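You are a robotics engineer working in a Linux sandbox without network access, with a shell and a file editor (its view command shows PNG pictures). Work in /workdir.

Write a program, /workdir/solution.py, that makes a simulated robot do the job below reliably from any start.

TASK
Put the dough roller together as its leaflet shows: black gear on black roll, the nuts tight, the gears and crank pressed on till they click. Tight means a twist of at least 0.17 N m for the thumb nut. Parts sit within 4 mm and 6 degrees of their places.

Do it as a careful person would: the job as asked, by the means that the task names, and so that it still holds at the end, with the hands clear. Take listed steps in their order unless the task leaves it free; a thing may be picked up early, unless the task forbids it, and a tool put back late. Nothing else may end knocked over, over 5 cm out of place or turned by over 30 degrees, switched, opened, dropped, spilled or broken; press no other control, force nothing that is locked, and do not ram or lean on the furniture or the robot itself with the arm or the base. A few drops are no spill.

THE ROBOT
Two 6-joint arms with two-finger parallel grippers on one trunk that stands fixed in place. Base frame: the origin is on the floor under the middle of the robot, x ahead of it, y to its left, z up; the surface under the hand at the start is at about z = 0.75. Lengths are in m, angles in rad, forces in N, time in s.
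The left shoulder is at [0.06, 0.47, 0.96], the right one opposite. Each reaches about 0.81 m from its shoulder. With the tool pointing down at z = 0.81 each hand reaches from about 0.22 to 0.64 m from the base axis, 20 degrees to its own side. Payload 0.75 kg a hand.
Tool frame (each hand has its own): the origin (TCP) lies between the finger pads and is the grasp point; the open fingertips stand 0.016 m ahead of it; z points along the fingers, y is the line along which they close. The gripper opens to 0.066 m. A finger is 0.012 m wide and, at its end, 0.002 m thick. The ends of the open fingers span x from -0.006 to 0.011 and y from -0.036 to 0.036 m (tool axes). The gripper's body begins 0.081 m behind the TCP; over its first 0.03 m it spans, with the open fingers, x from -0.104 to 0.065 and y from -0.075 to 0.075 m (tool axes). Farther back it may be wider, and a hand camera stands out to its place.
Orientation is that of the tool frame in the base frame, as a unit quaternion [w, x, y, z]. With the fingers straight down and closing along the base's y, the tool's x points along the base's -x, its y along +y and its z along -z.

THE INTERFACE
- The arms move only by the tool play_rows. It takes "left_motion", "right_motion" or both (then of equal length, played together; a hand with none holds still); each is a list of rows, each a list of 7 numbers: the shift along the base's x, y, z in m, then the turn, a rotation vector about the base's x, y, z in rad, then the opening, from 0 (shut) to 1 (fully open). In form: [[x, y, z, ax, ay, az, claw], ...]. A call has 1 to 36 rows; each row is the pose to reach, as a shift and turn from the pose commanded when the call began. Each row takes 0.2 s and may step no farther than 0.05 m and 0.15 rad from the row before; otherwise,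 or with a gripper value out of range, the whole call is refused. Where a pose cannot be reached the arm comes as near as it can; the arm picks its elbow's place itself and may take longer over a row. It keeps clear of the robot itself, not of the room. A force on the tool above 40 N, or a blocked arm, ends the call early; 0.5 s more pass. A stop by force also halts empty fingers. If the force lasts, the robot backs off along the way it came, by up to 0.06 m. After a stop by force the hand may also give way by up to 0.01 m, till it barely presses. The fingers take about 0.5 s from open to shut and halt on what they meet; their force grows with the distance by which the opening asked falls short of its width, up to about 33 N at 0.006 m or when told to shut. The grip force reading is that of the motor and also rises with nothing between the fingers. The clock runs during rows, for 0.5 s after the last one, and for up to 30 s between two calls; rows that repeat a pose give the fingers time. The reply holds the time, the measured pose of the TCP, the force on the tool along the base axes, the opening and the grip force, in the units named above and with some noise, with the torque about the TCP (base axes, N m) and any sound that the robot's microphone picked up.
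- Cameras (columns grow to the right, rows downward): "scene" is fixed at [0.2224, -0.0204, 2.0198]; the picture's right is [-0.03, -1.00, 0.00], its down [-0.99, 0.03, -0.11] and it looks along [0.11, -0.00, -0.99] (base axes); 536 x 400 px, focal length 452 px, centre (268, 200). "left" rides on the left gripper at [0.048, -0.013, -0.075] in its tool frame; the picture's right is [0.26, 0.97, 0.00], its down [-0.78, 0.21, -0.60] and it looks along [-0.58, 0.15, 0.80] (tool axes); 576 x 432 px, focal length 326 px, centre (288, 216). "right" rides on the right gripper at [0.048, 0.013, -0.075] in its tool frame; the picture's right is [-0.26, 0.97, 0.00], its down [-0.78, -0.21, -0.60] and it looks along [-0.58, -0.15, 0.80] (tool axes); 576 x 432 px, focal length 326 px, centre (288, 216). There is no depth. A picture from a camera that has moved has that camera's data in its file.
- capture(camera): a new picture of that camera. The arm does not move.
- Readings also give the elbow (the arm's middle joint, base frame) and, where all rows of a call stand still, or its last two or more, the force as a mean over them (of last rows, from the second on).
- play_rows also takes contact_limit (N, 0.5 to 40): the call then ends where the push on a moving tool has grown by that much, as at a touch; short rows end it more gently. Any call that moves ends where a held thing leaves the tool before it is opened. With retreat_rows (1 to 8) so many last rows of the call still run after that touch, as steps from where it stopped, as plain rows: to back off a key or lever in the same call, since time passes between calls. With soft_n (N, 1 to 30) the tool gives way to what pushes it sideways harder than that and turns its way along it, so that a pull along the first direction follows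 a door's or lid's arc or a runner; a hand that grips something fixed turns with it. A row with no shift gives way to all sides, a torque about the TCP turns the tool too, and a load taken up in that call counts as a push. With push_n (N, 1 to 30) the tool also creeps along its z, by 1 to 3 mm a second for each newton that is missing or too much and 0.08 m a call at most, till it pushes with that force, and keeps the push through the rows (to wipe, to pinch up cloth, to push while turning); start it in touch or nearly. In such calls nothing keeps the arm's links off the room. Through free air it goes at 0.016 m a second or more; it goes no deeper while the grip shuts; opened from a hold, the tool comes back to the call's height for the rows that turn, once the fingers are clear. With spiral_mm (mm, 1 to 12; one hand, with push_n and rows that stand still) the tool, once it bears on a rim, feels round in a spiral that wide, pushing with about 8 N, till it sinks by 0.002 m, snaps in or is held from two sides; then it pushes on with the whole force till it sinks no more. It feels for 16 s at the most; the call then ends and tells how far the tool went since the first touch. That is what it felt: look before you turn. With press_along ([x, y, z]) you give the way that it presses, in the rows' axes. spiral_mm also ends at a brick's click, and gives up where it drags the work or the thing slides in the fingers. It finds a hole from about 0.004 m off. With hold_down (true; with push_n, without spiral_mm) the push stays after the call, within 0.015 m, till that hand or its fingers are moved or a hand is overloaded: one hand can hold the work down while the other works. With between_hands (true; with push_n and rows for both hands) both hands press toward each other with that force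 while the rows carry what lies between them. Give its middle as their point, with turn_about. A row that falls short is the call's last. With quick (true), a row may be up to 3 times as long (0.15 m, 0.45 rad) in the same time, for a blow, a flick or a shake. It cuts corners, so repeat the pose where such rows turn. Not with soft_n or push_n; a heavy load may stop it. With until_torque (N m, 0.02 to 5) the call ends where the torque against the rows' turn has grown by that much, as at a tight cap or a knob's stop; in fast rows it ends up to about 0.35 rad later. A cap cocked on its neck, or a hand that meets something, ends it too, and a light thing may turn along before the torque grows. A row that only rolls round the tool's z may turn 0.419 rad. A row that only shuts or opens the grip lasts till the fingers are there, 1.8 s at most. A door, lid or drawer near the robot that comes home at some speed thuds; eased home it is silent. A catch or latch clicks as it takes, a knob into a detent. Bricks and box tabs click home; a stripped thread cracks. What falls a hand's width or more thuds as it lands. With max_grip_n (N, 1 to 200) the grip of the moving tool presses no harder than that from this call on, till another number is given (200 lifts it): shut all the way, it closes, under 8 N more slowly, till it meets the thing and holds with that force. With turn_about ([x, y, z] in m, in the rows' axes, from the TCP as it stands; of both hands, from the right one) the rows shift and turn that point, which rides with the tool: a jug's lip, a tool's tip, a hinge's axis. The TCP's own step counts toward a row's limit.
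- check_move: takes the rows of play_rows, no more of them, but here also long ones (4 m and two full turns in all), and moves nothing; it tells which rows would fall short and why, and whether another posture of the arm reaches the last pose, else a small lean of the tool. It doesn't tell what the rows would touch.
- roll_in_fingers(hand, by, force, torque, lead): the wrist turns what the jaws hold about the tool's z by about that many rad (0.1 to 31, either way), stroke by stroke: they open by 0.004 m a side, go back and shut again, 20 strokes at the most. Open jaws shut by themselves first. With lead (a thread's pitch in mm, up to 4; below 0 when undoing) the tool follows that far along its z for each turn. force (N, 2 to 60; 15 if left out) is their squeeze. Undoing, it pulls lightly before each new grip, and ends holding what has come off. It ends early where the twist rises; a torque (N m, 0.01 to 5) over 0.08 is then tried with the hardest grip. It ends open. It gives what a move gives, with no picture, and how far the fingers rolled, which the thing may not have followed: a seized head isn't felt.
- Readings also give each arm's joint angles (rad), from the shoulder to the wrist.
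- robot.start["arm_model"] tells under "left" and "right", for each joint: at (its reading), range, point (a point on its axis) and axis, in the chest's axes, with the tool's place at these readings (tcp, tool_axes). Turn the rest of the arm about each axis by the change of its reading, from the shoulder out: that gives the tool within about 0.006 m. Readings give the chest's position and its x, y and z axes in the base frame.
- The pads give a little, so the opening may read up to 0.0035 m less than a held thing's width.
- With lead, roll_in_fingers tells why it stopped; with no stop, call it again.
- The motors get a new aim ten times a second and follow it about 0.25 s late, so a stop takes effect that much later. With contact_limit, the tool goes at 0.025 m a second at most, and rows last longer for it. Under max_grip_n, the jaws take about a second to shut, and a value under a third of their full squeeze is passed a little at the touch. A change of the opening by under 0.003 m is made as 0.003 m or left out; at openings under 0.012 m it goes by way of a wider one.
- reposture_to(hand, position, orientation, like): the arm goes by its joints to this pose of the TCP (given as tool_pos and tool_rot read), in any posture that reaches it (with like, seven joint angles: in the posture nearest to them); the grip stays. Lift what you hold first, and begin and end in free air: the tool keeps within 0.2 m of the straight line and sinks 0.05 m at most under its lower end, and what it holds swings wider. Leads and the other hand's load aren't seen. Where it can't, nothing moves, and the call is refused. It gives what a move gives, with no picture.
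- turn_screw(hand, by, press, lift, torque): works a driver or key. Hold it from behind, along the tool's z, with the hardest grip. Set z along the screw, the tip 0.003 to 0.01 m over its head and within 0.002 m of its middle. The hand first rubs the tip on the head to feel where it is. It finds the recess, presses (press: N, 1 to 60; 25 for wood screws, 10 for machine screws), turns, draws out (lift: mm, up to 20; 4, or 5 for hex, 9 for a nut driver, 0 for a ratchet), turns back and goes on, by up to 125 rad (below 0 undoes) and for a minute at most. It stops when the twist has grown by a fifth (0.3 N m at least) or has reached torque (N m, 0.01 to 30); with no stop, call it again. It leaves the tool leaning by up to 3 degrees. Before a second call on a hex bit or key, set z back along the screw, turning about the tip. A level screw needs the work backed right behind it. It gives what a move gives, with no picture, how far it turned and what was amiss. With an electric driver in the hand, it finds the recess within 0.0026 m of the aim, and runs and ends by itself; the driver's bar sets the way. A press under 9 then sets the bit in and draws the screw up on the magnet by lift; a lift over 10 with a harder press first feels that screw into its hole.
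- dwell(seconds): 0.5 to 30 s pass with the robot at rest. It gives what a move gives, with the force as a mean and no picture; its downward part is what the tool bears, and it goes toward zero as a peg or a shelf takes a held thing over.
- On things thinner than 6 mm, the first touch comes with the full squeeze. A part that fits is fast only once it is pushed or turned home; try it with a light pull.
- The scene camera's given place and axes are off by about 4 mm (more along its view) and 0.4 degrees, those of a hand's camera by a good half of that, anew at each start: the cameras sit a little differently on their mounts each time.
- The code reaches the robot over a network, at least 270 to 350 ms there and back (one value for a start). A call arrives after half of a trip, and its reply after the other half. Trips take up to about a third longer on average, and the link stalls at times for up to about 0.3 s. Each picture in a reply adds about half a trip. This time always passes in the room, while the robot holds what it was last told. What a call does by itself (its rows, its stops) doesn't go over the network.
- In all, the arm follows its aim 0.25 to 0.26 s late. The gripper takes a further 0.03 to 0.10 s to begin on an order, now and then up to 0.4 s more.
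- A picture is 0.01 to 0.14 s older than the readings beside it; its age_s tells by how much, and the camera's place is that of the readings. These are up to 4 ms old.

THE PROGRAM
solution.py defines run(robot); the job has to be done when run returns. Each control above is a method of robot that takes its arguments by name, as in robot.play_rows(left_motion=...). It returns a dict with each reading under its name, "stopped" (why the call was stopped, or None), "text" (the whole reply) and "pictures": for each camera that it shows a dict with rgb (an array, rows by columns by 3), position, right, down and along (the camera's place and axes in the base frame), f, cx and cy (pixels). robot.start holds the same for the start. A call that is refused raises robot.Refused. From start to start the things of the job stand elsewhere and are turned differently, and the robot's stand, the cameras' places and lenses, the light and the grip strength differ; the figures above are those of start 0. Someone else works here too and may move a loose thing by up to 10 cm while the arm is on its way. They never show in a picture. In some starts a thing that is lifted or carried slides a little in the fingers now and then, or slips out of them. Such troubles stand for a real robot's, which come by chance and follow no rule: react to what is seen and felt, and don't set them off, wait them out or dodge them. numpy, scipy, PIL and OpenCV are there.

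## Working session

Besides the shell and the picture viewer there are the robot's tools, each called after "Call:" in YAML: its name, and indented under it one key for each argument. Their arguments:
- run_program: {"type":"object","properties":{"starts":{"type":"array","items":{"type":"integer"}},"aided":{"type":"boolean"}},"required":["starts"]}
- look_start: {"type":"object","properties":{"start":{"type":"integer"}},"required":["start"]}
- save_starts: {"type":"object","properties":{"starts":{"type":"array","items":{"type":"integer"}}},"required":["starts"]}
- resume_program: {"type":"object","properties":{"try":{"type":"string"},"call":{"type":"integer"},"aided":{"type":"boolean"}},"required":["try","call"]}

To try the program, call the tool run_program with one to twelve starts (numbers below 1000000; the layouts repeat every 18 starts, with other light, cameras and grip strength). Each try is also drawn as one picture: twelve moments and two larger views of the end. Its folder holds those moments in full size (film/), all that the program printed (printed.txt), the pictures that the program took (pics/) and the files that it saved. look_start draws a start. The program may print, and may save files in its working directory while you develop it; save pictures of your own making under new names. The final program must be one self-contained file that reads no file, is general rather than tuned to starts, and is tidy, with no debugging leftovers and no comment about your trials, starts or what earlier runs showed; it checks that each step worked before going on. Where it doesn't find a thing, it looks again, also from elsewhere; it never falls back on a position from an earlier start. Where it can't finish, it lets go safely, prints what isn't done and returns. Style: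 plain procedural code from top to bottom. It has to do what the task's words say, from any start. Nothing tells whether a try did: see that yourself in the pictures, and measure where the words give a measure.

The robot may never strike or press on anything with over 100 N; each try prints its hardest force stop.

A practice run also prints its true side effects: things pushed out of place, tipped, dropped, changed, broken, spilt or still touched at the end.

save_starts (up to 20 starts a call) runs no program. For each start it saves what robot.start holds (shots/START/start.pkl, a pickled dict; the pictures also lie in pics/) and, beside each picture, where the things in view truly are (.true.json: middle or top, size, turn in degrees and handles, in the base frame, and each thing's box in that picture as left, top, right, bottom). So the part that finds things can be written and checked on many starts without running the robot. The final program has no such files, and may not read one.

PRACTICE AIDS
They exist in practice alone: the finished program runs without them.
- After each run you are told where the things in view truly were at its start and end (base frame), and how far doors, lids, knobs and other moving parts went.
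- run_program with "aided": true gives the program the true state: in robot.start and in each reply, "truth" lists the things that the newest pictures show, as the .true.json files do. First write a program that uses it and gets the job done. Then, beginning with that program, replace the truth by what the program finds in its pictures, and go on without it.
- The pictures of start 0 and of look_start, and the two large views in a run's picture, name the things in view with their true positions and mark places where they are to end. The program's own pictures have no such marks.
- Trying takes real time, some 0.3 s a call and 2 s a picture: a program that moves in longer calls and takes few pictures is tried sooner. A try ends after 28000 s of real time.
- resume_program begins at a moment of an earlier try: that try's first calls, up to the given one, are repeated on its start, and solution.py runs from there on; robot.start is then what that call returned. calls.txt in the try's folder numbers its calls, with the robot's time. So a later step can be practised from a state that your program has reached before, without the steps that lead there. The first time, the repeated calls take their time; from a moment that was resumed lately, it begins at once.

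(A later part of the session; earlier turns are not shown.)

Call:
run_program:
  starts: [1020,1038,1056,1017,1008,1019,1014,1016,1022,1023,1024,1025]
  aided: true

```text
start 1020: the program ran to its end; ended at 3162 s after 1407 calls; force stops 0; side effects: none; picture: runs/036_start1020/film.png
truly, at the start (base frame, m): roller frame middle [0.548, 0.035, 0.807], turned -85.0 degrees; flour catcher middle [0.631, -0.186, 0.767], turned -58.0 degrees; finger guard middle [0.73, 0.306, 0.752], turned 88.0 degrees; feed chute middle [0.706, 0.173, 0.769], turned 60.0 degrees; bearing block middle [0.4, -0.057, 0.763], turned 22.0 degrees; clamp bar middle [0.41, -0.244, 0.768], turned -166.0 degrees; bearing block middle [0.442, -0.522, 0.767], turned -153.0 degrees; clamp bar middle [0.483, -0.345, 0.768], turned -90.0 degrees; drive roll middle [0.411, 0.321, 0.779], turned 178.0 degrees; idler roll middle [0.473, 0.333, 0.779], turned 178.0 degrees; gear cover middle [0.801, -0.404, 0.806], turned 131.0 degrees; thumb nut middle [0.604, -0.577, 0.758], turned -108.0 degrees; thumb nut middle [0.443, -0.435, 0.766], turned -88.0 degrees; thumb nut middle [0.621, -0.494, 0.766], turned -18.0 degrees; thumb nut middle [0.682, -0.392, 0.766], turned -180.0 degrees; white roll gear middle [0.554, -0.405, 0.775], turned 180.0 degrees
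truly, at the end (base frame, m): roller frame middle [0.414, 0.003, 0.807], turned -90.0 degrees; flour catcher middle [0.415, 0.001, 0.771], turned -90.0 degrees; finger guard middle [0.381, 0.003, 0.838], turned -90.0 degrees; feed chute middle [0.463, 0.003, 0.853], turned -90.0 degrees; bearing block middle [0.414, -0.066, 0.829], turned 90.0 degrees; clamp bar middle [0.416, 0.074, 0.852], turned 90.0 degrees; bearing block middle [0.414, 0.073, 0.829], turned -90.0 degrees; clamp bar middle [0.414, -0.066, 0.852], turned 90.0 degrees; drive roll middle [0.398, -0.02, 0.834], turned 0.0 degrees; idler roll middle [0.43, -0.006, 0.834], turned 0.0 degrees; gear cover middle [0.414, -0.095, 0.818], turned -90.0 degrees; thumb nut middle [0.459, 0.073, 0.858], turned -119.0 degrees; thumb nut middle [0.37, -0.066, 0.858], turned -6.0 degrees; thumb nut middle [0.458, -0.067, 0.858], turned 75.0 degrees; thumb nut middle [0.371, 0.074, 0.858], turned 133.0 degrees; white roll gear middle [0.398, -0.092, 0.834], turned 180.0 degrees
not done [] 3161

start 1038: the program ran to its end; ended at 3226 s after 1462 calls; force stops 0; side effects: none; picture: runs/036_start1038/film.png
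truly, at the start (base frame, m): roller frame middle [0.548, 0.035, 0.807], turned -85.0 degrees; flour catcher middle [0.631, -0.186, 0.767], turned -58.0 degrees; finger guard middle [0.73, 0.306, 0.752], turned 88.0 degrees; feed chute middle [0.706, 0.173, 0.769], turned 60.0 degrees; bearing block middle [0.4, -0.057, 0.763], turned 22.0 degrees; clamp bar middle [0.41, -0.244, 0.768], turned -166.0 degrees; bearing block middle [0.442, -0.523, 0.767], turned -153.0 degrees; clamp bar middle [0.483, -0.345, 0.768], turned -90.0 degrees; drive roll middle [0.411, 0.321, 0.779], turned 178.0 degrees; idler roll middle [0.473, 0.333, 0.779], turned 178.0 degrees; gear cover middle [0.801, -0.405, 0.806], turned 131.0 degrees; thumb nut middle [0.603, -0.577, 0.758], turned -108.0 degrees; thumb nut middle [0.443, -0.435, 0.766], turned -88.0 degrees; thumb nut middle [0.621, -0.494, 0.766], turned -18.0 degrees; thumb nut middle [0.682, -0.392, 0.766], turned -180.0 degrees; white roll gear middle [0.553, -0.405, 0.775], turned 180.0 degrees
truly, at the end (base frame, m): roller frame middle [0.412, 0.003, 0.807], turned -89.0 degrees; flour catcher middle [0.414, 0.001, 0.771], turned -89.0 degrees; finger guard middle [0.378, 0.001, 0.838], turned -89.0 degrees; feed chute middle [0.461, 0.003, 0.853], turned -89.0 degrees; bearing block middle [0.413, -0.067, 0.829], turned 91.0 degrees; clamp bar middle [0.411, 0.073, 0.852], turned 91.0 degrees; bearing block middle [0.41, 0.073, 0.829], turned -89.0 degrees; clamp bar middle [0.413, -0.068, 0.852], turned 91.0 degrees; drive roll middle [0.396, -0.021, 0.834], turned 1.0 degrees; idler roll middle [0.428, -0.008, 0.834], turned -179.0 degrees; gear cover middle [0.413, -0.096, 0.818], turned -89.0 degrees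; thumb nut middle [0.455, 0.073, 0.858], turned -35.0 degrees; thumb nut middle [0.369, -0.068, 0.858], turned 71.0 degrees; thumb nut middle [0.457, -0.067, 0.858], turned 131.0 degrees; thumb nut middle [0.367, 0.072, 0.858], turned 169.0 degrees; white roll gear middle [0.397, -0.093, 0.834], turned -179.0 degrees
not done [] 3225

start 1056: the program ran to its end; ended at 3712 s after 1693 calls; force stops 0; side effects: none; picture: runs/036_start1056/film.png
truly, at the start (base frame, m): roller frame middle [0.548, 0.035, 0.807], turned -85.0 degrees; flour catcher middle [0.631, -0.186, 0.767], turned -58.0 degrees; finger guard middle [0.73, 0.306, 0.752], turned 88.0 degrees; feed chute middle [0.706, 0.173, 0.769], turned 60.0 degrees; bearing block middle [0.4, -0.057, 0.763], turned 22.0 degrees; clamp bar middle [0.41, -0.244, 0.768], turned -166.0 degrees; bearing block middle [0.442, -0.523, 0.767], turned -153.0 degrees; clamp bar middle [0.483, -0.345, 0.768], turned -90.0 degrees; drive roll middle [0.411, 0.321, 0.779], turned 178.0 degrees; idler roll middle [0.473, 0.333, 0.779], turned 178.0 degrees; gear cover middle [0.801, -0.405, 0.806], turned 131.0 degrees; thumb nut middle [0.603, -0.577, 0.758], turned -108.0 degrees; thumb nut middle [0.443, -0.435, 0.766], turned -88.0 degrees; thumb nut middle [0.621, -0.494, 0.766], turned -18.0 degrees; thumb nut middle [0.682, -0.392, 0.766], turned -180.0 degrees; white roll gear middle [0.553, -0.405, 0.775], turned 180.0 degrees
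truly, at the end (base frame, m): roller frame middle [0.418, 0.003, 0.807], turned -90.0 degrees; flour catcher middle [0.42, 0.001, 0.771], turned -90.0 degrees; finger guard middle [0.753, 0.317, 0.752], turned 145.0 degrees; feed chute middle [0.467, 0.003, 0.853], turned -90.0 degrees; bearing block middle [0.419, -0.066, 0.829], turned 90.0 degrees; clamp bar middle [0.419, 0.074, 0.852], turned 90.0 degrees; bearing block middle [0.417, 0.074, 0.829], turned -90.0 degrees; clamp bar middle [0.419, -0.066, 0.852], turned -89.0 degrees; drive roll middle [0.402, -0.02, 0.834], turned 1.0 degrees; idler roll middle [0.434, -0.007, 0.834], turned 1.0 degrees; gear cover middle [0.418, -0.095, 0.818], turned -90.0 degrees; thumb nut middle [0.462, 0.073, 0.858], turned -15.0 degrees; thumb nut middle [0.375, -0.067, 0.858], turned 87.0 degrees; thumb nut middle [0.463, -0.067, 0.858], turned 160.0 degrees; thumb nut middle [0.374, 0.073, 0.858], turned 105.0 degrees; white roll gear middle [0.403, -0.092, 0.834], turned -180.0 degrees
not done ['guard'] 3712

start 1017: the program ran to its end; ended at 3095 s after 1463 calls; force stops 0; side effects: none; picture: runs/036_start1017/film.png
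truly, at the start (base frame, m): roller frame middle [0.504, -0.018, 0.807], turned -95.0 degrees; flour catcher middle [0.681, -0.084, 0.759], turned 106.0 degrees; finger guard middle [0.671, 0.073, 0.752], turned 37.0 degrees; feed chute middle [0.691, 0.279, 0.769], turned -121.0 degrees; bearing block middle [0.366, -0.484, 0.771], turned -37.0 degrees; clamp bar middle [0.371, -0.324, 0.768], turned -4.0 degrees; bearing block middle [0.36, -0.144, 0.763], turned 147.0 degrees; clamp bar middle [0.425, -0.4, 0.768], turned -90.0 degrees; drive roll middle [0.387, 0.31, 0.779], turned 172.0 degrees; idler roll middle [0.45, 0.316, 0.779], turned 172.0 degrees; gear cover middle [0.571, -0.525, 0.814], turned -163.0 degrees; thumb nut middle [0.475, -0.294, 0.766], turned -80.0 degrees; thumb nut middle [0.757, -0.427, 0.758], turned 11.0 degrees; thumb nut middle [0.419, -0.334, 0.766], turned 20.0 degrees; thumb nut middle [0.674, -0.378, 0.761], turned -29.0 degrees; white roll gear middle [0.495, -0.46, 0.775], turned 180.0 degrees
truly, at the end (base frame, m): roller frame middle [0.403, 0.0, 0.807], turned -89.0 degrees; flour catcher middle [0.405, 0.0, 0.771], turned 90.0 degrees; finger guard middle [0.37, 0.0, 0.838], turned -89.0 degrees; feed chute middle [0.452, 0.001, 0.853], turned -89.0 degrees; bearing block middle [0.402, 0.07, 0.829], turned -89.0 degrees; clamp bar middle [0.403, 0.07, 0.852], turned -90.0 degrees; bearing block middle [0.404, -0.07, 0.829], turned -89.0 degrees; clamp bar middle [0.405, -0.07, 0.852], turned -89.0 degrees; drive roll middle [0.388, -0.024, 0.834], turned 1.0 degrees; idler roll middle [0.419, -0.01, 0.834], turned 1.0 degrees; gear cover middle [0.405, -0.098, 0.818], turned -89.0 degrees; thumb nut middle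 [0.36, -0.07, 0.858], turned 41.0 degrees; thumb nut middle [0.359, 0.07, 0.858], turned -41.0 degrees; thumb nut middle [0.448, -0.07, 0.858], turned 162.0 degrees; thumb nut middle [0.447, 0.07, 0.858], turned -24.0 degrees; hand crank middle [0.391, -0.142, 0.808], turned 1.0 degrees
not done [] 3095

start 1008: the program ran to its end; ended at 3249 s after 1555 calls; force stops 0; side effects: none; picture: runs/036_start1008/film.png
truly, at the start (base frame, m): roller frame middle [0.452, 0.04, 0.807], turned -89.0 degrees; flour catcher middle [0.514, -0.195, 0.767], turned 61.0 degrees; finger guard middle [0.631, 0.026, 0.752], turned 146.0 degrees; feed chute middle [0.594, 0.238, 0.778], turned 112.0 degrees; bearing block middle [0.306, 0.051, 0.763], turned 67.0 degrees; clamp bar middle [0.325, -0.482, 0.768], turned 82.0 degrees; bearing block middle [0.375, -0.245, 0.771], turned -90.0 degrees; clamp bar middle [0.375, -0.35, 0.768], turned -90.0 degrees; drive roll middle [0.327, 0.353, 0.779], turned 175.0 degrees; idler roll middle [0.39, 0.361, 0.779], turned 175.0 degrees; gear cover middle [0.592, -0.579, 0.766], turned -127.0 degrees; thumb nut middle [0.664, -0.347, 0.758], turned -6.0 degrees; thumb nut middle [0.303, -0.224, 0.766], turned -46.0 degrees; thumb nut middle [0.307, -0.123, 0.758], turned 148.0 degrees; thumb nut middle [0.587, -0.4, 0.766], turned 174.0 degrees; white roll gear middle [0.445, -0.41, 0.775], turned -180.0 degrees
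truly, at the end (base frame, m): roller frame middle [0.406, 0.007, 0.807], turned -92.0 degrees; flour catcher middle [0.408, 0.005, 0.771], turned 89.0 degrees; finger guard middle [0.373, 0.007, 0.837], turned -92.0 degrees; feed chute middle [0.455, 0.005, 0.853], turned -92.0 degrees; bearing block middle [0.409, 0.077, 0.829], turned 88.0 degrees; clamp bar middle [0.41, 0.077, 0.852], turned -92.0 degrees; bearing block middle [0.404, -0.063, 0.829], turned -92.0 degrees; clamp bar middle [0.404, -0.062, 0.852], turned 88.0 degrees; drive roll middle [0.39, -0.016, 0.834], turned -2.0 degrees; idler roll middle [0.422, -0.005, 0.834], turned -2.0 degrees; gear cover middle [0.402, -0.091, 0.818], turned -92.0 degrees; thumb nut middle [0.453, 0.075, 0.858], turned 27.0 degrees; thumb nut middle [0.365, 0.079, 0.858], turned 143.0 degrees; thumb nut middle [0.36, -0.061, 0.858], turned 13.0 degrees; thumb nut middle [0.448, -0.065, 0.858], turned 135.0 degrees; white roll gear middle [0.387, -0.088, 0.834], turned 178.0 degrees
not done [] 3249

start 1019: the program ran to its end; ended at 2754 s after 1339 calls; force stops 0; side effects: none; picture: runs/036_start1019/film.png
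truly, at the start (base frame, m): roller frame middle [0.447, 0.042, 0.807], turned -89.0 degrees; flour catcher middle [0.577, -0.543, 0.763], turned -96.0 degrees; finger guard middle [0.651, 0.074, 0.752], turned -62.0 degrees; feed chute middle [0.612, 0.388, 0.775], turned -171.0 degrees; bearing block middle [0.295, 0.095, 0.763], turned 104.0 degrees; clamp bar middle [0.616, -0.194, 0.768], turned -110.0 degrees; bearing block middle [0.311, -0.104, 0.763], turned 81.0 degrees; clamp bar middle [0.375, -0.35, 0.768], turned -90.0 degrees; drive roll middle [0.303, 0.334, 0.779], turned 178.0 degrees; idler roll middle [0.366, 0.346, 0.779], turned 178.0 degrees; gear cover middle [0.738, -0.296, 0.806], turned 7.0 degrees; thumb nut middle [0.496, -0.193, 0.766], turned -74.0 degrees; thumb nut middle [0.46, -0.53, 0.758], turned 62.0 degrees; thumb nut middle [0.572, -0.26, 0.766], turned 81.0 degrees; thumb nut middle [0.401, -0.296, 0.766], turned 28.0 degrees; white roll gear middle [0.445, -0.41, 0.775], turned 180.0 degrees
truly, at the end (base frame, m): roller frame middle [0.399, 0.01, 0.807], turned -91.0 degrees; flour catcher middle [0.397, 0.009, 0.771], turned -92.0 degrees; finger guard middle [0.366, 0.01, 0.838], turned -91.0 degrees; feed chute middle [0.448, 0.008, 0.853], turned -91.0 degrees; bearing block middle [0.4, 0.08, 0.829], turned 89.0 degrees; clamp bar middle [0.4, 0.079, 0.852], turned -91.0 degrees; bearing block middle [0.398, -0.059, 0.829], turned 89.0 degrees; clamp bar middle [0.398, -0.059, 0.852], turned 89.0 degrees; drive roll middle [0.382, -0.013, 0.834], turned -1.0 degrees; idler roll middle [0.415, 0.0, 0.834], turned -1.0 degrees; gear cover middle [0.396, -0.088, 0.818], turned -91.0 degrees; thumb nut middle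 [0.445, 0.079, 0.858], turned -144.0 degrees; thumb nut middle [0.353, -0.059, 0.858], turned -9.0 degrees; thumb nut middle [0.357, 0.081, 0.858], turned -32.0 degrees; thumb nut middle [0.441, -0.061, 0.858], turned 103.0 degrees; white roll gear middle [0.381, -0.085, 0.834], turned -1.0 degrees
not done [] 2753

start 1014: the program ran to its end; ended at 3268 s after 1450 calls; force stops 0; side effects: none; picture: runs/036_start1014/film.png
truly, at the start (base frame, m): roller frame middle [0.51, 0.052, 0.807], turned -89.0 degrees; flour catcher middle [0.564, -0.214, 0.767], turned -11.0 degrees; finger guard middle [0.507, 0.417, 0.772], turned 155.0 degrees; feed chute middle [0.724, 0.278, 0.765], turned -178.0 degrees; bearing block middle [0.359, -0.096, 0.763], turned 68.0 degrees; clamp bar middle [0.6, -0.577, 0.76], turned -48.0 degrees; bearing block middle [0.342, -0.26, 0.771], turned 123.0 degrees; clamp bar middle [0.425, -0.35, 0.768], turned -90.0 degrees; drive roll middle [0.376, 0.331, 0.779], turned -176.0 degrees; idler roll middle [0.437, 0.349, 0.779], turned -176.0 degrees; gear cover middle [0.569, -0.453, 0.814], turned -5.0 degrees; thumb nut middle [0.53, -0.337, 0.766], turned -137.0 degrees; thumb nut middle [0.379, -0.575, 0.758], turned 40.0 degrees; thumb nut middle [0.409, -0.162, 0.766], turned 140.0 degrees; thumb nut middle [0.358, -0.42, 0.766], turned -98.0 degrees; white roll gear middle [0.495, -0.41, 0.775], turned -180.0 degrees
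truly, at the end (base frame, m): roller frame middle [0.408, 0.009, 0.807], turned -91.0 degrees; flour catcher middle [0.409, 0.007, 0.771], turned -91.0 degrees; finger guard middle [0.374, 0.009, 0.838], turned -91.0 degrees; feed chute middle [0.457, 0.008, 0.853], turned -91.0 degrees; bearing block middle [0.407, -0.06, 0.829], turned -91.0 degrees; clamp bar middle [0.408, 0.079, 0.852], turned 89.0 degrees; bearing block middle [0.408, 0.08, 0.829], turned -90.0 degrees; clamp bar middle [0.408, -0.06, 0.852], turned 89.0 degrees; drive roll middle [0.391, -0.014, 0.834], turned 0.0 degrees; idler roll middle [0.423, -0.001, 0.834], turned 0.0 degrees; gear cover middle [0.407, -0.089, 0.818], turned -91.0 degrees; thumb nut middle [0.363, -0.06, 0.858], turned 86.0 degrees; thumb nut middle [0.452, 0.079, 0.858], turned 83.0 degrees; thumb nut middle [0.451, -0.061, 0.858], turned -154.0 degrees; thumb nut middle [0.364, 0.08, 0.858], turned 39.0 degrees; white roll gear middle [0.391, -0.086, 0.834], turned 0.0 degrees
not done [] 3268

start 1016: the program ran to its end; ended at 3110 s after 1437 calls; force stops 0; side effects: none; picture: runs/036_start1016/film.png
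truly, at the start (base frame, m): roller frame middle [0.458, 0.047, 0.807], turned -90.0 degrees; flour catcher middle [0.608, -0.197, 0.767], turned 73.0 degrees; finger guard middle [0.494, 0.331, 0.788], turned -86.0 degrees; feed chute middle [0.581, 0.172, 0.769], turned 107.0 degrees; bearing block middle [0.679, -0.317, 0.763], turned 41.0 degrees; clamp bar middle [0.252, -0.258, 0.758], turned 172.0 degrees; bearing block middle [0.33, 0.008, 0.763], turned -171.0 degrees; clamp bar middle [0.375, -0.35, 0.768], turned -90.0 degrees; drive roll middle [0.321, 0.319, 0.779], turned -176.0 degrees; idler roll middle [0.382, 0.337, 0.779], turned -176.0 degrees; gear cover middle [0.717, -0.415, 0.806], turned -101.0 degrees; thumb nut middle [0.591, -0.533, 0.758], turned -52.0 degrees; thumb nut middle [0.392, -0.292, 0.766], turned 111.0 degrees; thumb nut middle [0.446, -0.222, 0.766], turned -157.0 degrees; thumb nut middle [0.302, -0.538, 0.758], turned -98.0 degrees; white roll gear middle [0.445, -0.41, 0.775], turned 180.0 degrees
truly, at the end (base frame, m): roller frame middle [0.399, 0.012, 0.807], turned -90.0 degrees; flour catcher middle [0.402, 0.01, 0.771], turned 90.0 degrees; finger guard middle [0.366, 0.011, 0.838], turned -90.0 degrees; feed chute middle [0.448, 0.011, 0.853], turned -90.0 degrees; bearing block middle [0.399, 0.082, 0.829], turned 90.0 degrees; clamp bar middle [0.4, 0.083, 0.852], turned -90.0 degrees; bearing block middle [0.399, -0.058, 0.829], turned -90.0 degrees; clamp bar middle [0.4, -0.058, 0.852], turned -90.0 degrees; drive roll middle [0.383, -0.012, 0.834], turned 0.0 degrees; idler roll middle [0.415, 0.002, 0.834], turned 0.0 degrees; gear cover middle [0.399, -0.086, 0.818], turned -90.0 degrees; thumb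 nut middle [0.355, -0.058, 0.858], turned -130.0 degrees; thumb nut middle [0.443, -0.058, 0.858], turned 130.0 degrees; thumb nut middle [0.356, 0.082, 0.858], turned -3.0 degrees; thumb nut middle [0.444, 0.082, 0.858], turned 77.0 degrees; white roll gear middle [0.382, -0.084, 0.834], turned 0.0 degrees
not done [] 3110

start 1022: the program ran to its end; ended at 4614 s after 2126 calls; force stops 0; side effects: none; picture: runs/036_start1022/film.png
truly, at the start (base frame, m): roller frame middle [0.455, -0.066, 0.807], turned -95.0 degrees; flour catcher middle [0.476, -0.332, 0.767], turned -179.0 degrees; finger guard middle [0.561, 0.342, 0.756], turned 5.0 degrees; feed chute middle [0.649, 0.297, 0.775], turned -6.0 degrees; bearing block middle [0.663, -0.288, 0.763], turned 50.0 degrees; clamp bar middle [0.512, -0.231, 0.76], turned 86.0 degrees; bearing block middle [0.302, -0.158, 0.763], turned -132.0 degrees; clamp bar middle [0.375, -0.45, 0.768], turned -90.0 degrees; drive roll middle [0.322, 0.236, 0.779], turned -178.0 degrees; idler roll middle [0.384, 0.252, 0.779], turned -178.0 degrees; gear cover middle [0.398, -0.682, 0.806], turned 112.0 degrees; thumb nut middle [0.266, -0.555, 0.758], turned -65.0 degrees; thumb nut middle [0.276, -0.436, 0.76], turned -170.0 degrees; thumb nut middle [0.522, -0.67, 0.758], turned 167.0 degrees; thumb nut middle [0.343, -0.581, 0.766], turned -116.0 degrees; white roll gear middle [0.445, -0.51, 0.775], turned 180.0 degrees
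truly, at the end (base frame, m): roller frame middle [0.388, -0.109, 0.807], turned -89.0 degrees; flour catcher middle [0.39, -0.109, 0.771], turned -90.0 degrees; finger guard middle [0.506, 0.05, 0.752], turned -89.0 degrees; feed chute middle [0.438, -0.109, 0.853], turned -89.0 degrees; bearing block middle [0.389, -0.178, 0.829], turned -89.0 degrees; clamp bar middle [0.389, -0.178, 0.852], turned 91.0 degrees; bearing block middle [0.387, -0.038, 0.829], turned -89.0 degrees; clamp bar middle [0.388, -0.038, 0.852], turned 90.0 degrees; drive roll middle [0.372, -0.132, 0.834], turned 1.0 degrees; idler roll middle [0.404, -0.119, 0.834], turned 1.0 degrees; gear cover middle [0.389, -0.207, 0.818], turned -90.0 degrees; thumb nut middle [0.433, -0.178, 0.858], turned 154.0 degrees; thumb nut middle [0.345, -0.179, 0.858], turned -170.0 degrees; thumb nut middle [0.432, -0.038, 0.858], turned -125.0 degrees; thumb nut middle [0.344, -0.039, 0.858], turned 137.0 degrees; white roll gear middle [0.373, -0.204, 0.834], turned 180.0 degrees
not done ['guard'] 4613

start 1023: the program ran to its end; ended at 2679 s after 1290 calls; force stops 0; side effects: none; picture: runs/036_start1023/film.png
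truly, at the start (base frame, m): roller frame middle [0.46, -0.084, 0.807], turned -89.0 degrees; flour catcher middle [0.582, -0.305, 0.767], turned 79.0 degrees; finger guard middle [0.507, 0.229, 0.788], turned -88.0 degrees; feed chute middle [0.668, 0.228, 0.769], turned -6.0 degrees; bearing block middle [0.641, -0.084, 0.763], turned 56.0 degrees; clamp bar middle [0.311, -0.641, 0.764], turned -149.0 degrees; bearing block middle [0.462, -0.66, 0.763], turned 164.0 degrees; clamp bar middle [0.372, -0.441, 0.768], turned -90.0 degrees; drive roll middle [0.334, 0.224, 0.779], turned -178.0 degrees; idler roll middle [0.396, 0.24, 0.779], turned -178.0 degrees; gear cover middle [0.565, -0.674, 0.806], turned 49.0 degrees; thumb nut middle [0.443, -0.279, 0.766], turned 177.0 degrees; thumb nut middle [0.347, -0.363, 0.766], turned -57.0 degrees; thumb nut middle [0.694, -0.407, 0.758], turned -94.0 degrees; thumb nut middle [0.446, -0.373, 0.766], turned -143.0 degrees; white roll gear middle [0.442, -0.501, 0.775], turned -180.0 degrees
truly, at the end (base frame, m): roller frame middle [0.378, -0.107, 0.807], turned -88.0 degrees; flour catcher middle [0.381, -0.106, 0.771], turned -88.0 degrees; finger guard middle [0.345, -0.108, 0.837], turned -88.0 degrees; feed chute middle [0.427, -0.106, 0.853], turned -88.0 degrees; bearing block middle [0.381, -0.176, 0.829], turned 92.0 degrees; clamp bar middle [0.381, -0.176, 0.852], turned -88.0 degrees; bearing block middle [0.376, -0.036, 0.829], turned -88.0 degrees; clamp bar middle [0.377, -0.036, 0.852], turned 92.0 degrees; drive roll middle [0.364, -0.131, 0.834], turned 2.0 degrees; idler roll middle [0.394, -0.116, 0.834], turned 2.0 degrees; gear cover middle [0.381, -0.205, 0.818], turned -88.0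 degrees; thumb nut middle [0.337, -0.178, 0.858], turned -139.0 degrees; thumb nut middle [0.332, -0.038, 0.858], turned -86.0 degrees; thumb nut middle [0.42, -0.035, 0.858], turned 100.0 degrees; thumb nut middle [0.425, -0.175, 0.858], turned -50.0 degrees; hand crank middle [0.37, -0.248, 0.808], turned 2.0 degrees
not done [] 2679

start 1024: the program ran to its end; ended at 3547 s after 1696 calls; force stops 0; side effects: none; picture: runs/036_start1024/film.png
truly, at the start (base frame, m): roller frame middle [0.475, 0.04, 0.807], turned -90.0 degrees; flour catcher middle [0.629, -0.086, 0.759], turned -168.0 degrees; finger guard middle [0.322, 0.106, 0.752], turned 157.0 degrees; feed chute middle [0.584, 0.409, 0.776], turned 65.0 degrees; bearing block middle [0.336, -0.106, 0.763], turned 122.0 degrees; clamp bar middle [0.375, -0.3, 0.768], turned -90.0 degrees; bearing block middle [0.455, -0.172, 0.771], turned 26.0 degrees; clamp bar middle [0.375, -0.35, 0.768], turned -90.0 degrees; drive roll middle [0.303, 0.315, 0.779], turned -180.0 degrees; idler roll middle [0.365, 0.33, 0.779], turned -180.0 degrees; gear cover middle [0.396, -0.556, 0.806], turned 125.0 degrees; thumb nut middle [0.302, -0.444, 0.766], turned 20.0 degrees; thumb nut middle [0.293, -0.261, 0.766], turned -29.0 degrees; thumb nut middle [0.287, -0.333, 0.766], turned 142.0 degrees; thumb nut middle [0.51, -0.58, 0.758], turned 48.0 degrees; white roll gear middle [0.445, -0.41, 0.775], turned -180.0 degrees
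truly, at the end (base frame, m): roller frame middle [0.404, 0.009, 0.807], turned -90.0 degrees; flour catcher middle [0.404, 0.008, 0.771], turned 89.0 degrees; finger guard middle [0.37, 0.008, 0.838], turned -90.0 degrees; feed chute middle [0.453, 0.008, 0.853], turned -90.0 degrees; bearing block middle [0.404, -0.061, 0.829], turned 90.0 degrees; clamp bar middle [0.404, 0.079, 0.852], turned -90.0 degrees; bearing block middle [0.404, 0.079, 0.829], turned -90.0 degrees; clamp bar middle [0.404, -0.061, 0.852], turned -90.0 degrees; drive roll middle [0.388, -0.014, 0.834], turned 0.0 degrees; idler roll middle [0.419, -0.001, 0.834], turned 0.0 degrees; gear cover middle [0.404, -0.089, 0.818], turned -90.0 degrees; thumb nut middle [0.448, -0.061, 0.858], turned -56.0 degrees; thumb nut middle [0.36, -0.061, 0.858], turned -86.0 degrees; thumb nut middle [0.36, 0.079, 0.858], turned 37.0 degrees; thumb nut middle [0.448, 0.079, 0.858], turned 164.0 degrees; white roll gear middle [0.388, -0.086, 0.834], turned 0.0 degrees
not done [] 3546

start 1025: the program ran to its end; ended at 925 s after 388 calls; force stops 0; side effects: ro pan is still touched; picture: runs/036_start1025/film.png
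truly, at the start (base frame, m): roller frame middle [0.524, -0.055, 0.807], turned -90.0 degrees; flour catcher middle [0.676, -0.305, 0.766], turned 88.0 degrees; finger guard middle [0.356, -0.012, 0.752], turned 98.0 degrees; feed chute middle [0.618, -0.085, 0.771], turned 95.0 degrees; bearing block middle [0.474, -0.359, 0.771], turned 85.0 degrees; clamp bar middle [0.391, -0.58, 0.768], turned 125.0 degrees; bearing block middle [0.357, -0.161, 0.763], turned 138.0 degrees; clamp bar middle [0.425, -0.45, 0.768], turned -90.0 degrees; drive roll middle [0.387, 0.231, 0.779], turned -179.0 degrees; idler roll middle [0.448, 0.246, 0.779], turned -179.0 degrees; gear cover middle [0.732, -0.51, 0.766], turned -78.0 degrees; thumb nut middle [0.455, -0.284, 0.766], turned -45.0 degrees; thumb nut middle [0.543, -0.58, 0.766], turned -97.0 degrees; thumb nut middle [0.308, -0.391, 0.758], turned -51.0 degrees; thumb nut middle [0.467, -0.65, 0.758], turned 12.0 degrees; white roll gear middle [0.495, -0.51, 0.775], turned 180.0 degrees
truly, at the end (base frame, m): roller frame middle [0.395, -0.032, 0.807], turned -86.0 degrees; flour catcher middle [0.397, -0.036, 0.79], turned 94.0 degrees; finger guard middle [0.703, 0.383, 0.756], turned -122.0 degrees; feed chute middle [0.494, -0.054, 0.771], turned 94.0 degrees; bearing block middle [0.474, -0.359, 0.771], turned 85.0 degrees; clamp bar middle [0.391, -0.58, 0.768], turned 125.0 degrees; bearing block middle [0.382, -0.305, 0.771], turned 0.0 degrees; clamp bar middle [0.425, -0.45, 0.768], turned -90.0 degrees; drive roll middle [0.387, 0.231, 0.779], turned -179.0 degrees; idler roll middle [0.448, 0.246, 0.779], turned -179.0 degrees; gear cover middle [0.732, -0.51, 0.766], turned -78.0 degrees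; thumb nut middle [0.455, -0.284, 0.766], turned -45.0 degrees; thumb nut middle [0.543, -0.58, 0.766], turned -97.0 degrees; thumb nut middle [0.308, -0.391, 0.758], turned -51.0 degrees; thumb nut middle [0.467, -0.65, 0.758], turned 12.0 degrees; white roll gear middle [0.495, -0.51, 0.775], turned 180.0 degrees
not done ['tray', 'block', 'block', 'idler roll', 'drive roll', 'bar', 'bar', 'nut', 'nut', 'nut', 'nut', 'black gear', 'white gear', 'cover', 'crank', 'guard', 'chute'] 925
```

```bash
cd /workdir; for s in 1020 1038 1056 1017 1008 1019 1014 1016 1022 1023 1024 1025; do echo "== $s"; grep "SETBACK\|NOT DONE\|ERROR\|PUSH\|robot's body\|Traceback" runs/036_start$s/trace.txt | grep -v "STEP nut NOT DONE" | cut -c1-170 | head -40; done
```

```text
== 1020
[406 951s cpu61 p109] SETBACK stopped: stopped in row 6 (right hand): the held thing left the tool; the commanded pose is now the measured one
[406 951s cpu61 p109] RECOVERY SETBACK the bar has slipped out of the fingers
[1145 2459s cpu104 p223] SETBACK the crank is not where it was
[1225 2664s cpu128 p241] PUSH guard left  [ 21.83  20.95   0.     0.     0.   -34.62] [ 0.48 -0.35 -0.81] [31.    4.75 63.72]
[1239 2716s cpu139 p243] PUSH guard left  [  0.39  12.51   0.     0.    -0.   -16.49] [ 0.49 -0.17 -0.85] [-64.34   5.31  42.7 ]
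[1251 2758s cpu150 p245] PUSH guard left  [-27.46  18.33   0.    -0.    -0.   -40.52] [ 0.55 -0.02 -0.83] [-55.93  -7.39  37.79]
[1264 2810s cpu161 p248] PUSH guard left  [-14.72  12.68   0.     0.     0.   -16.78] [ 0.67 -0.15 -0.73] [-41.29  -9.53  21.22]
[1275 2852s cpu173 p250] PUSH guard left  [-21.08  42.1    0.    -0.    -0.   -43.77] [ 0.55 -0.04 -0.83] [-42.49  -8.44  26.9 ]
== 1038
[1078 2259s cpu98 p199] SETBACK the fingers missed the cover
[1234 2611s cpu127 p231] PUSH guard left  [  7.68 -20.28   0.    -0.     0.    -0.73] [ 0.58 -0.22 -0.78] [58.06  0.41 57.41]
[1249 2662s cpu143 p233] PUSH guard left  [ 24.04  19.08   0.    -0.     0.   -33.98] [ 0.47 -0.36 -0.81] [32.17  5.15 64.58]
[1262 2706s cpu154 p235] PUSH guard left  [ 0.54 17.67  0.   -0.   -0.   -4.95] [ 0.68 -0.08 -0.73] [-63.25  -6.35  23.37]
[1274 2747s cpu164 p237] PUSH guard left  [ -8.36  14.24   0.     0.     0.   -18.7 ] [ 0.57 -0.33 -0.75] [-61.94  -8.18  30.35]
[1287 2788s cpu178 p239] PUSH guard left  [ -7.46  28.33   0.    -0.    -0.   -45.03] [ 0.64 -0.04 -0.77] [-60.41   4.8   49.8 ]
[1300 2841s cpu190 p241] PUSH guard left  [ -7.09  29.59   0.     0.     0.   -40.88] [ 0.55 -0.07 -0.83] [-58.19  -4.8   34.8 ]
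[1313 2887s cpu199 p243] PUSH guard left  [-47.33  32.87   0.     0.     0.   -44.7 ] [ 0.55 -0.02 -0.83] [-36.36  -9.1   22.  ]
== 1056
[986 2074s cpu87 p184] SETBACK the fingers missed the white gear
[1251 2694s cpu128 p239] PUSH guard left  [14.57  3.22  0.    0.   -0.   10.78] [ 0.56 -0.23 -0.8 ] [-23.06   9.97  65.61]
[1262 2738s cpu140 p241] PUSH guard left  [12.16 12.14  0.   -0.    0.   11.08] [ 0.51 -0.35 -0.79] [-36.81  11.29  65.06]
[1274 2779s cpu151 p243] PUSH guard left drag [-18.81  -8.21   0.     0.     0.     0.  ] [ 0.51 -0.57 -0.64] [ 42.91 -13.7   50.94]
[1288 2824s cpu164 p245] PUSH guard left  [13.35 47.5   0.   -0.   -0.    4.71] [ 0.66 -0.15 -0.73] [-24.39   1.56  63.5 ]
[1300 2872s cpu175 p247] PUSH guard left  [-19.92  -1.75   0.    -0.     0.    15.2 ] [ 0.52  0.08 -0.85] [39.43 -9.44 22.5 ]
[1573 3463s cpu225 p325] SETBACK stopped: stopped in row 7 (left hand): the held thing left the tool; the commanded pose is now the measured one
[1573 3463s cpu225 p325] RECOVERY SETBACK the chute has slipped out of the fingers
== 1017
[1207 2508s cpu122 p239] PUSH guard left  [  0.06  45.42   0.    -0.    -0.   -41.  ] [ 0.48 -0.48 -0.73] [-51.54  -9.25  23.54]
== 1008
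[186 486s cpu50 p54] SETBACK stopped: stopped in row 11 (right hand): the held thing left the tool; the commanded pose is now the measured one
[186 486s cpu50 p54] RECOVERY SETBACK the tray has slipped out of the fingers
[216 563s cpu53 p64] SETBACK the tray has turned too far in the fingers
[1142 2362s cpu105 p219] SETBACK the white gear is not where it was
[1150 2382s cpu107 p223] SETBACK the white gear is not where it was
[1158 2402s cpu108 p227] SETBACK the white gear is not where it was
[1168 2427s cpu110 p232] SETBACK the white gear is not where it was
== 1019
[837 1762s cpu83 p178] SETBACK the nut is not where it was
== 1014
[262 665s cpu57 p68] SETBACK stopped: stopped in row 10 (right hand): the held thing left the tool; the commanded pose is now the measured one
[262 665s cpu57 p68] RECOVERY SETBACK the block has slipped out of the fingers
[1279 2856s cpu126 p246] SETBACK stopped: stopped in row 7 (left hand): the held thing left the tool; the commanded pose is now the measured one
[1279 2856s cpu126 p246] RECOVERY SETBACK the guard has slipped out of the fingers
[1333 2965s cpu148 p259] PUSH chute left  [ -6.12 -25.78   0.    -0.     0.    18.75] [ 0.24 -0.17 -0.96] [44.17 -6.02  0.39]
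== 1016
== 1022
[157 434s cpu54 p48] SETBACK the tray has turned too far in the fingers
[190 521s cpu58 p59] SETBACK the tray has turned too far in the fingers
[224 602s cpu62 p70] SETBACK the tray has turned too far in the fingers
[260 697s cpu67 p82] SETBACK the tray has turned too far in the fingers
[298 788s cpu72 p94] SETBACK the tray has turned too far in the fingers
[335 878s cpu77 p105] SETBACK the tray has turned too far in the fingers
[1449 3115s cpu151 p301] SETBACK stopped: stopped in row 7 (right hand): the held thing left the tool; the commanded pose is now the measured one
[1449 3115s cpu151 p301] RECOVERY SETBACK the crank has slipped out of the fingers
[1518 3279s cpu184 p319] PUSH guard left drag [61.2  72.22  0.    0.    0.    0.  ] [ 0.54  0.09 -0.84] [-14.09 -10.51  39.58]
[1555 3387s cpu186 p327] SETBACK out of reach
[1622 3525s cpu191 p342] SETBACK out of reach
[1648 3580s cpu193 p347] SETBACK the fingers missed the guard
[1717 3723s cpu200 p368] SETBACK the guard has turned too far in the fingers
[1731 3756s cpu239 p371] PUSH guard left  [-42.68 -14.02   0.     0.     0.    12.71] [ 0.41 -0.47 -0.78] [-60.66  28.79  81.48]
[1796 3924s cpu245 p389] SETBACK out of reach
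[1810 3958s cpu276 p392] PUSH guard left  [-30.41   5.61   0.     0.    -0.     0.06] [ 0.55 -0.31 -0.77] [-12.05   8.3   72.33]
[1932 4198s cpu283 p412] SETBACK out of reach
[1959 4256s cpu286 p417] SETBACK the fingers missed the guard
[1995 4339s cpu290 p428] SETBACK the guard has turned too far in the fingers
[2017 4392s cpu292 p433] SETBACK the fingers missed the guard
== 1023
[178 465s cpu45 p49] STEP tray NOT DONE
[266 651s cpu75 p75] PUSH block right  [-37.83  -9.16   0.     0.    -0.    52.67] [ 0.56  0.32 -0.76] [37.43 17.63 18.82]
[1113 2305s cpu123 p211] SETBACK stopped: stopped in row 10 (right hand): the held thing left the tool; the commanded pose is now the measured one
[1113 2305s cpu123 p211] RECOVERY SETBACK the crank has slipped out of the fingers
[1228 2544s cpu132 p236] SETBACK stopped: stopped in row 5 (left hand): the held thing left the tool; the commanded pose is now the measured one
[1228 2544s cpu132 p236] RECOVERY SETBACK the chute has slipped out of the fingers
== 1024
[176 458s cpu59 p54] SETBACK stopped: stopped in row 10 (right hand): the held thing left the tool; the commanded pose is now the measured one
[176 458s cpu59 p54] RECOVERY SETBACK the tray has slipped out of the fingers
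[556 1265s cpu86 p121] SETBACK the block does not go in
[1493 3100s cpu145 p274] SETBACK stopped: stopped in row 6 (right hand): the held thing left the tool; the commanded pose is now the measured one
[1493 3100s cpu145 p274] RECOVERY SETBACK the crank has slipped out of the fingers
== 1025
[160 456s cpu45 p48] SETBACK stopped: stopped in row 6 (right hand): the held thing left the tool; the commanded pose is now the measured one
[160 456s cpu45 p48] RECOVERY SETBACK the tray has slipped out of the fingers
[286 709s cpu53 p72] STEP tray NOT DONE
[387 920s cpu61 p96] SETBACK the tray has turned too far in the fingers
```

```bash
cd /workdir && sed -n '/^\[1[2-9][0-9] /,$p' runs/036_start1025/trace.txt | grep -v "line_up\|  frame " | cut -c1-260 | head -120
```

```text
[120 357s cpu41 p38]   grip 24.9 of 24.8
[120 357s cpu41 p38]   drag [-132.43   25.      0.     -0.      0.01    3.98] [0. 0. 0.] [[2.9, -2.6, -0.3], [1.0, 1.7, 4.2]]
[121 361s cpu41 p38]   drag [-90.94  16.19   0.    -0.     0.01   2.07] [-6.12  0.37  0.  ] [[9.2, -6.3, 0.0], [9.5, 3.2, -0.7]]
[122 364s cpu41 p38]   drag [-44.96   7.64   0.    -0.     0.01   1.  ] [-8.71  0.54  0.  ] [[10.9, -6.4, 0.8], [10.6, 5.5, -0.3]]
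[123 368s cpu41 p38]   drag [-2.18  0.31  0.   -0.    0.01 -0.05] [-10.46   0.79   0.  ] [[11.1, -7.1, -0.6], [10.0, 1.2, -0.6]]
[144 415s cpu43 p44] frame refit [0.6  0.69 0.61 0.7  0.63 0.62] [1.32 0.78 1.03 1.5  0.39 0.44] at [392. -31. 807.] up [ 0. -0.  1.] err [-3.  1. -0.] tilt 0
[149 431s cpu44 p46] inspect tray 0.64 at [ 677. -302.  765.] up [0.   0.11 0.99] err [ 1.  3. -1.] tilt 6
[149 431s cpu45 p46] PLAN tray 1.4 right [-12.   60.5  12. ] [-0.02  0.   -1.  ] [ 0.09  0.01 -1.  ] [0. 0.]
[152 442s cpu45 p47]   sight 0.64 177 [-1.52  1.1   1.62]
[154 445s cpu45 p48]   sight 0.59 136 [-1.63  0.13  0.23]
[158 452s cpu45 p48]   at grasp [0.01 0.2  0.58] 
[159 454s cpu45 p48]   grip 1.9 of 4.2
[160 456s cpu45 p48] play_rows stopped in row 6 (right hand): the held thing left the tool; the commanded pose is now the measured one stopped in row 6 (right hand): the held thing left the tool; the commanded pose is now the measured one
[160 456s cpu45 p48] SETBACK stopped: stopped in row 6 (right hand): the held thing left the tool; the commanded pose is now the measured one
[160 456s cpu45 p48] RECOVERY SETBACK the tray has slipped out of the fingers
[168 468s cpu46 p50] inspect tray 0.73 at [ 672. -301.  766.] up [0.01 0.12 0.99] err [-1.  4. -0.] tilt 7
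[168 468s cpu46 p50] PLAN tray 1.8 right [12.  60.5 12. ] [-0.03  0.01 -1.  ] [ 0.09  0.01 -1.  ] [0. 0.]
[171 480s cpu47 p51]   sight 0.55 209 [ 0.26 -0.74 -1.13]
[173 483s cpu47 p52]   sight 0.57 158 [ 0.85 -0.44 -2.29]
[181 497s cpu47 p52]   at grasp [-0.67 -0.3  -0.39] 
[182 499s cpu47 p52]   grip 1.9 of 4.2
[195 527s cpu49 p58]   second look 0.63 0.63 [385 426 369] [0.57 0.61 0.82] [ 0.12 -1.71  0.18  0.18 -1.38  0.27] [-0.43 -1.74  0.89  0.51 -1.17  0.43] at [391. -31. 855.] up [-0.02 -0.    1.  ] err [-3.  2. -1.] tilt 1
[228 595s cpu49 p59]   feel (-0.1 -0.6 74.7) (-0.2 0.1 73.2) (-0.3 -0.5 69.3) (-1.4 0.2 65.4) (-1.1 0.6 62.9) (-1.3 0.2 59.1) (-0.6 -0.1 56.2) (-2.1 1.1 52.7) (-1.0 0.1 48.9) (-1.4 0.8 46.3) (-1.1 0.5 43.6) (-0.1 0.2 38.5) (-0.4 0.6 33.4) (-0.9 0.4 29.5) (-0.3
[229 595s cpu49 p60]   entry tray 0 6.3 seen (-2.6 -2.1 6.3) of 3.0
[240 622s cpu51 p65]   second look 0.67 0.68 [420 334 459] [0.65 0.81 0.68] [-0.21 -0.22  0.98 -0.37  0.05 -0.27] [-0.49 -0.18  1.12 -0.31  0.27 -0.26] at [392. -29. 856.] up [0.   0.01 1.  ] err [-3.  2. -1.] tilt 1
[274 687s cpu52 p67]   feel (-2.1 1.3 78.7) R(1.2 0.3 76.4) (-1.0 0.7 73.3) (-0.6 0.5 69.6) (-0.8 0.6 65.4) (-1.3 0.9 61.7) (-1.3 0.8 59.2) (-0.5 -0.3 56.3) (-1.5 0.6 52.3) (-1.1 0.6 49.5) (-0.6 -0.1 46.4) (-1.4 0.8 42.8) (-1.0 0.3 39.9) (-1.3 0.6 36.5) (-1.7 
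[275 687s cpu52 p68]   entry tray 1 2.4 seen (-3.2 0.4 2.4) of 3.0
[276 692s cpu52 p68]   bedded (-1.7 -1.4 2.0)
[282 702s cpu52 p70]   seat 0.5 0.7 [187 374] [-3.12 -3.63  4.7   6.02  2.32  1.54] truth (array([-1.2, -2.9,  7.5]), 7, None)
[286 709s cpu53 p72]   seat 0.49 0.7 [186 373 435 472] [-2.07 -1.79  7.83  6.54  0.49  1.27] truth (array([-1.2, -2.9,  7.5]), 7, None)
[286 709s cpu53 p72] STEP tray NOT DONE
[286 709s cpu54 p72] PLAN tray 1.3 right [12.  60.5 12. ] [ 0.03  0.01 -1.  ] [ 0.09  0.01 -1.  ] [0. 0.]
[296 735s cpu54 p74]   at grasp [-0.28 -0.41 -0.22] 
[297 736s cpu54 p74]   grip 2.1 of 4.2
[309 760s cpu56 p80]   second look 0.71 0.73 [231 341 294] [0.71 0.73 0.74] [ 1.16  0.11  1.64 -0.1  -2.82 -0.15] [ 1.32 -0.04  1.28  0.06 -3.35 -0.15] at [395. -29. 793.] up [0.04 0.01 1.  ] err [-2.  2.  1.] tilt 1
[334 810s cpu57 p82]   feel (-0.8 0.1 11.8) R(1.5 2.4 13.4) (-2.3 -2.0 11.0) (-2.6 -1.8 11.0) R(1.0 3.4 13.6) (-0.9 -0.9 12.7) R(2.2 3.1 13.1) (-1.9 2.1 12.4)
[335 810s cpu57 p83]   entry tray 0 12.4 seen (-1.9 2.1 12.4) of 3.0
[346 837s cpu59 p88]   second look 0.71 0.71 [399 322 227] [0.62 0.82 0.81] [-3.16 -0.29  3.29 -0.36  9.28 -0.86] [-3.23 -0.29  3.35 -0.36  9.3  -0.87] at [393. -29. 789.] up [-0.16 -0.    0.99] err [-3.  2.  1.] tilt 11
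[375 896s cpu59 p90]   feel (-2.5 3.7 12.4) R(-0.2 3.8 14.1) (-2.7 2.3 11.8) (-3.2 3.8 12.5) R(-0.1 4.4 13.0) (-2.9 2.8 11.9) R(0.0 4.8 13.3) (-2.9 1.4 11.5) (-4.1 3.6 12.1)
[376 896s cpu59 p91]   entry tray 1 12.1 seen (-4.1 3.6 12.1) of 3.0
[387 920s cpu61 p96]   second look 0.74 0.74 [279 211 413] [0.76 0.74 0.77] [-1.71 -0.56  2.26 -0.56  6.07 -0.08] [-1.85 -0.54  2.43 -0.54  6.18 -0.05] at [395. -29. 786.] up [-0.14  0.03  0.99] err [-3.  3.  1.] tilt 10
[387 920s cpu61 p96] SETBACK the tray has turned too far in the fingers
[388 925s cpu63 p96]   not put down no free way
[388 925s cpu65 p96]   not put down no free way
[388 925s cpu67 p96]   not put down no free way
[388 925s cpu69 p96]   not put down no free way
[388 925s cpu71 p96]   not put down no free way
[388 925s cpu73 p96]   not put down no free way
[388 925s cpu74 p96]   not put down no free way
[388 925s cpu77 p96]   not put down no free way
[388 925s cpu79 p96]   not put down no free way
[388 925s cpu81 p96]   not put down no free way
[388 925s cpu82 p96]   not put down no free way
[388 925s cpu84 p96]   not put down no free way
[388 925s cpu86 p96]   not put down no free way
[388 925s cpu88 p96]   not put down no free way
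[388 925s cpu90 p96]   not put down no free way
[388 925s cpu92 p96]   not put down no free way
[388 925s cpu94 p96]   not put down no free way
[388 925s cpu96 p96]   not put down no free way
[388 925s cpu98 p96]   not put down no free way
[388 925s cpu99 p96]   not put down no free way
[388 925s cpu101 p96]   not put down no free way
[388 925s cpu103 p96]   not put down no free way
[388 925s cpu105 p96]   not put down no free way
[388 925s cpu107 p96]   not put down no free way
[388 925s cpu109 p96]   not put down no free way
[388 925s cpu111 p96]   not put down no free way
[388 925s cpu113 p96]   not put down no free way
[388 925s cpu115 p96]   not put down no free way
[388 925s cpu117 p96]   not put down no free way
[388 925s cpu119 p96]   not put down no free way
[388 925s cpu120 p96]   not put down no free way
[388 925s cpu122 p96]   not put down no free way
[388 925s cpu124 p96]   not put down no free way
[388 925s cpu125 p96]   not put down no free way
[388 925s cpu127 p96]   not put down no free way
[388 925s cpu129 p96]   not put down no free way
[388 925s cpu131 p96]   not put down no free way
[388 925s cpu133 p96]   not put down no free way
[388 925s cpu135 p96]   not put down no free way
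[388 925s cpu136 p96]   not put down no free way
[388 925s cpu138 p96]   not put down no free way
[388 925s cpu140 p96]   not put down no free way
[388 925s cpu142 p96]   not put down no free way
[388 925s cpu144 p96]   not put down no free way
[388 925s cpu146 p96]   not put down no free way
[388 925s cpu148 p96]   not put down no free way
[388 925s cpu149 p96]   not put down no free way
[388 925s cpu152 p96]   not put down no free way
[388 925s cpu153 p96]   not put down no free way
[388 925s cpu155 p96]   not put down no free way
[388 925s cpu157 p96]   not put down no free way
[388 925s cpu159 p96]   not put down no free way
[388 925s cpu161 p96]   not put down no free way
[388 925s cpu163 p96]   not put down no free way
[388 925s cpu164 p96]   not put down no free way
[388 925s cpu166 p96]   not put down no free way
[388 925s cpu168 p96]   not put down no free way
[388 925s cpu170 p96]   not put down no free way
[388 925s cpu172 p96]   not put down no free way
[388 925s cpu173 p96]   not put down no free way
[388 925s cpu175 p96]   not put down no free way
[388 925s cpu177 p96]   not put down no free way
[388 925s cpu180 p96]   not put down no free way
[388 925s cpu181 p96]   not put down no free way
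[388 925s cpu183 p96]   not put down no free way
[388 925s cpu185 p96]   not put down no free way
[388 925s cpu187 p96]   not put down no free way
[388 925s cpu189 p96]   not put down no free way
[388 925s cpu191 p96]   not put down no free way
[388 925s cpu193 p96]   not put down no free way
[388 925s cpu193 p96] GIVEN UP tray
```

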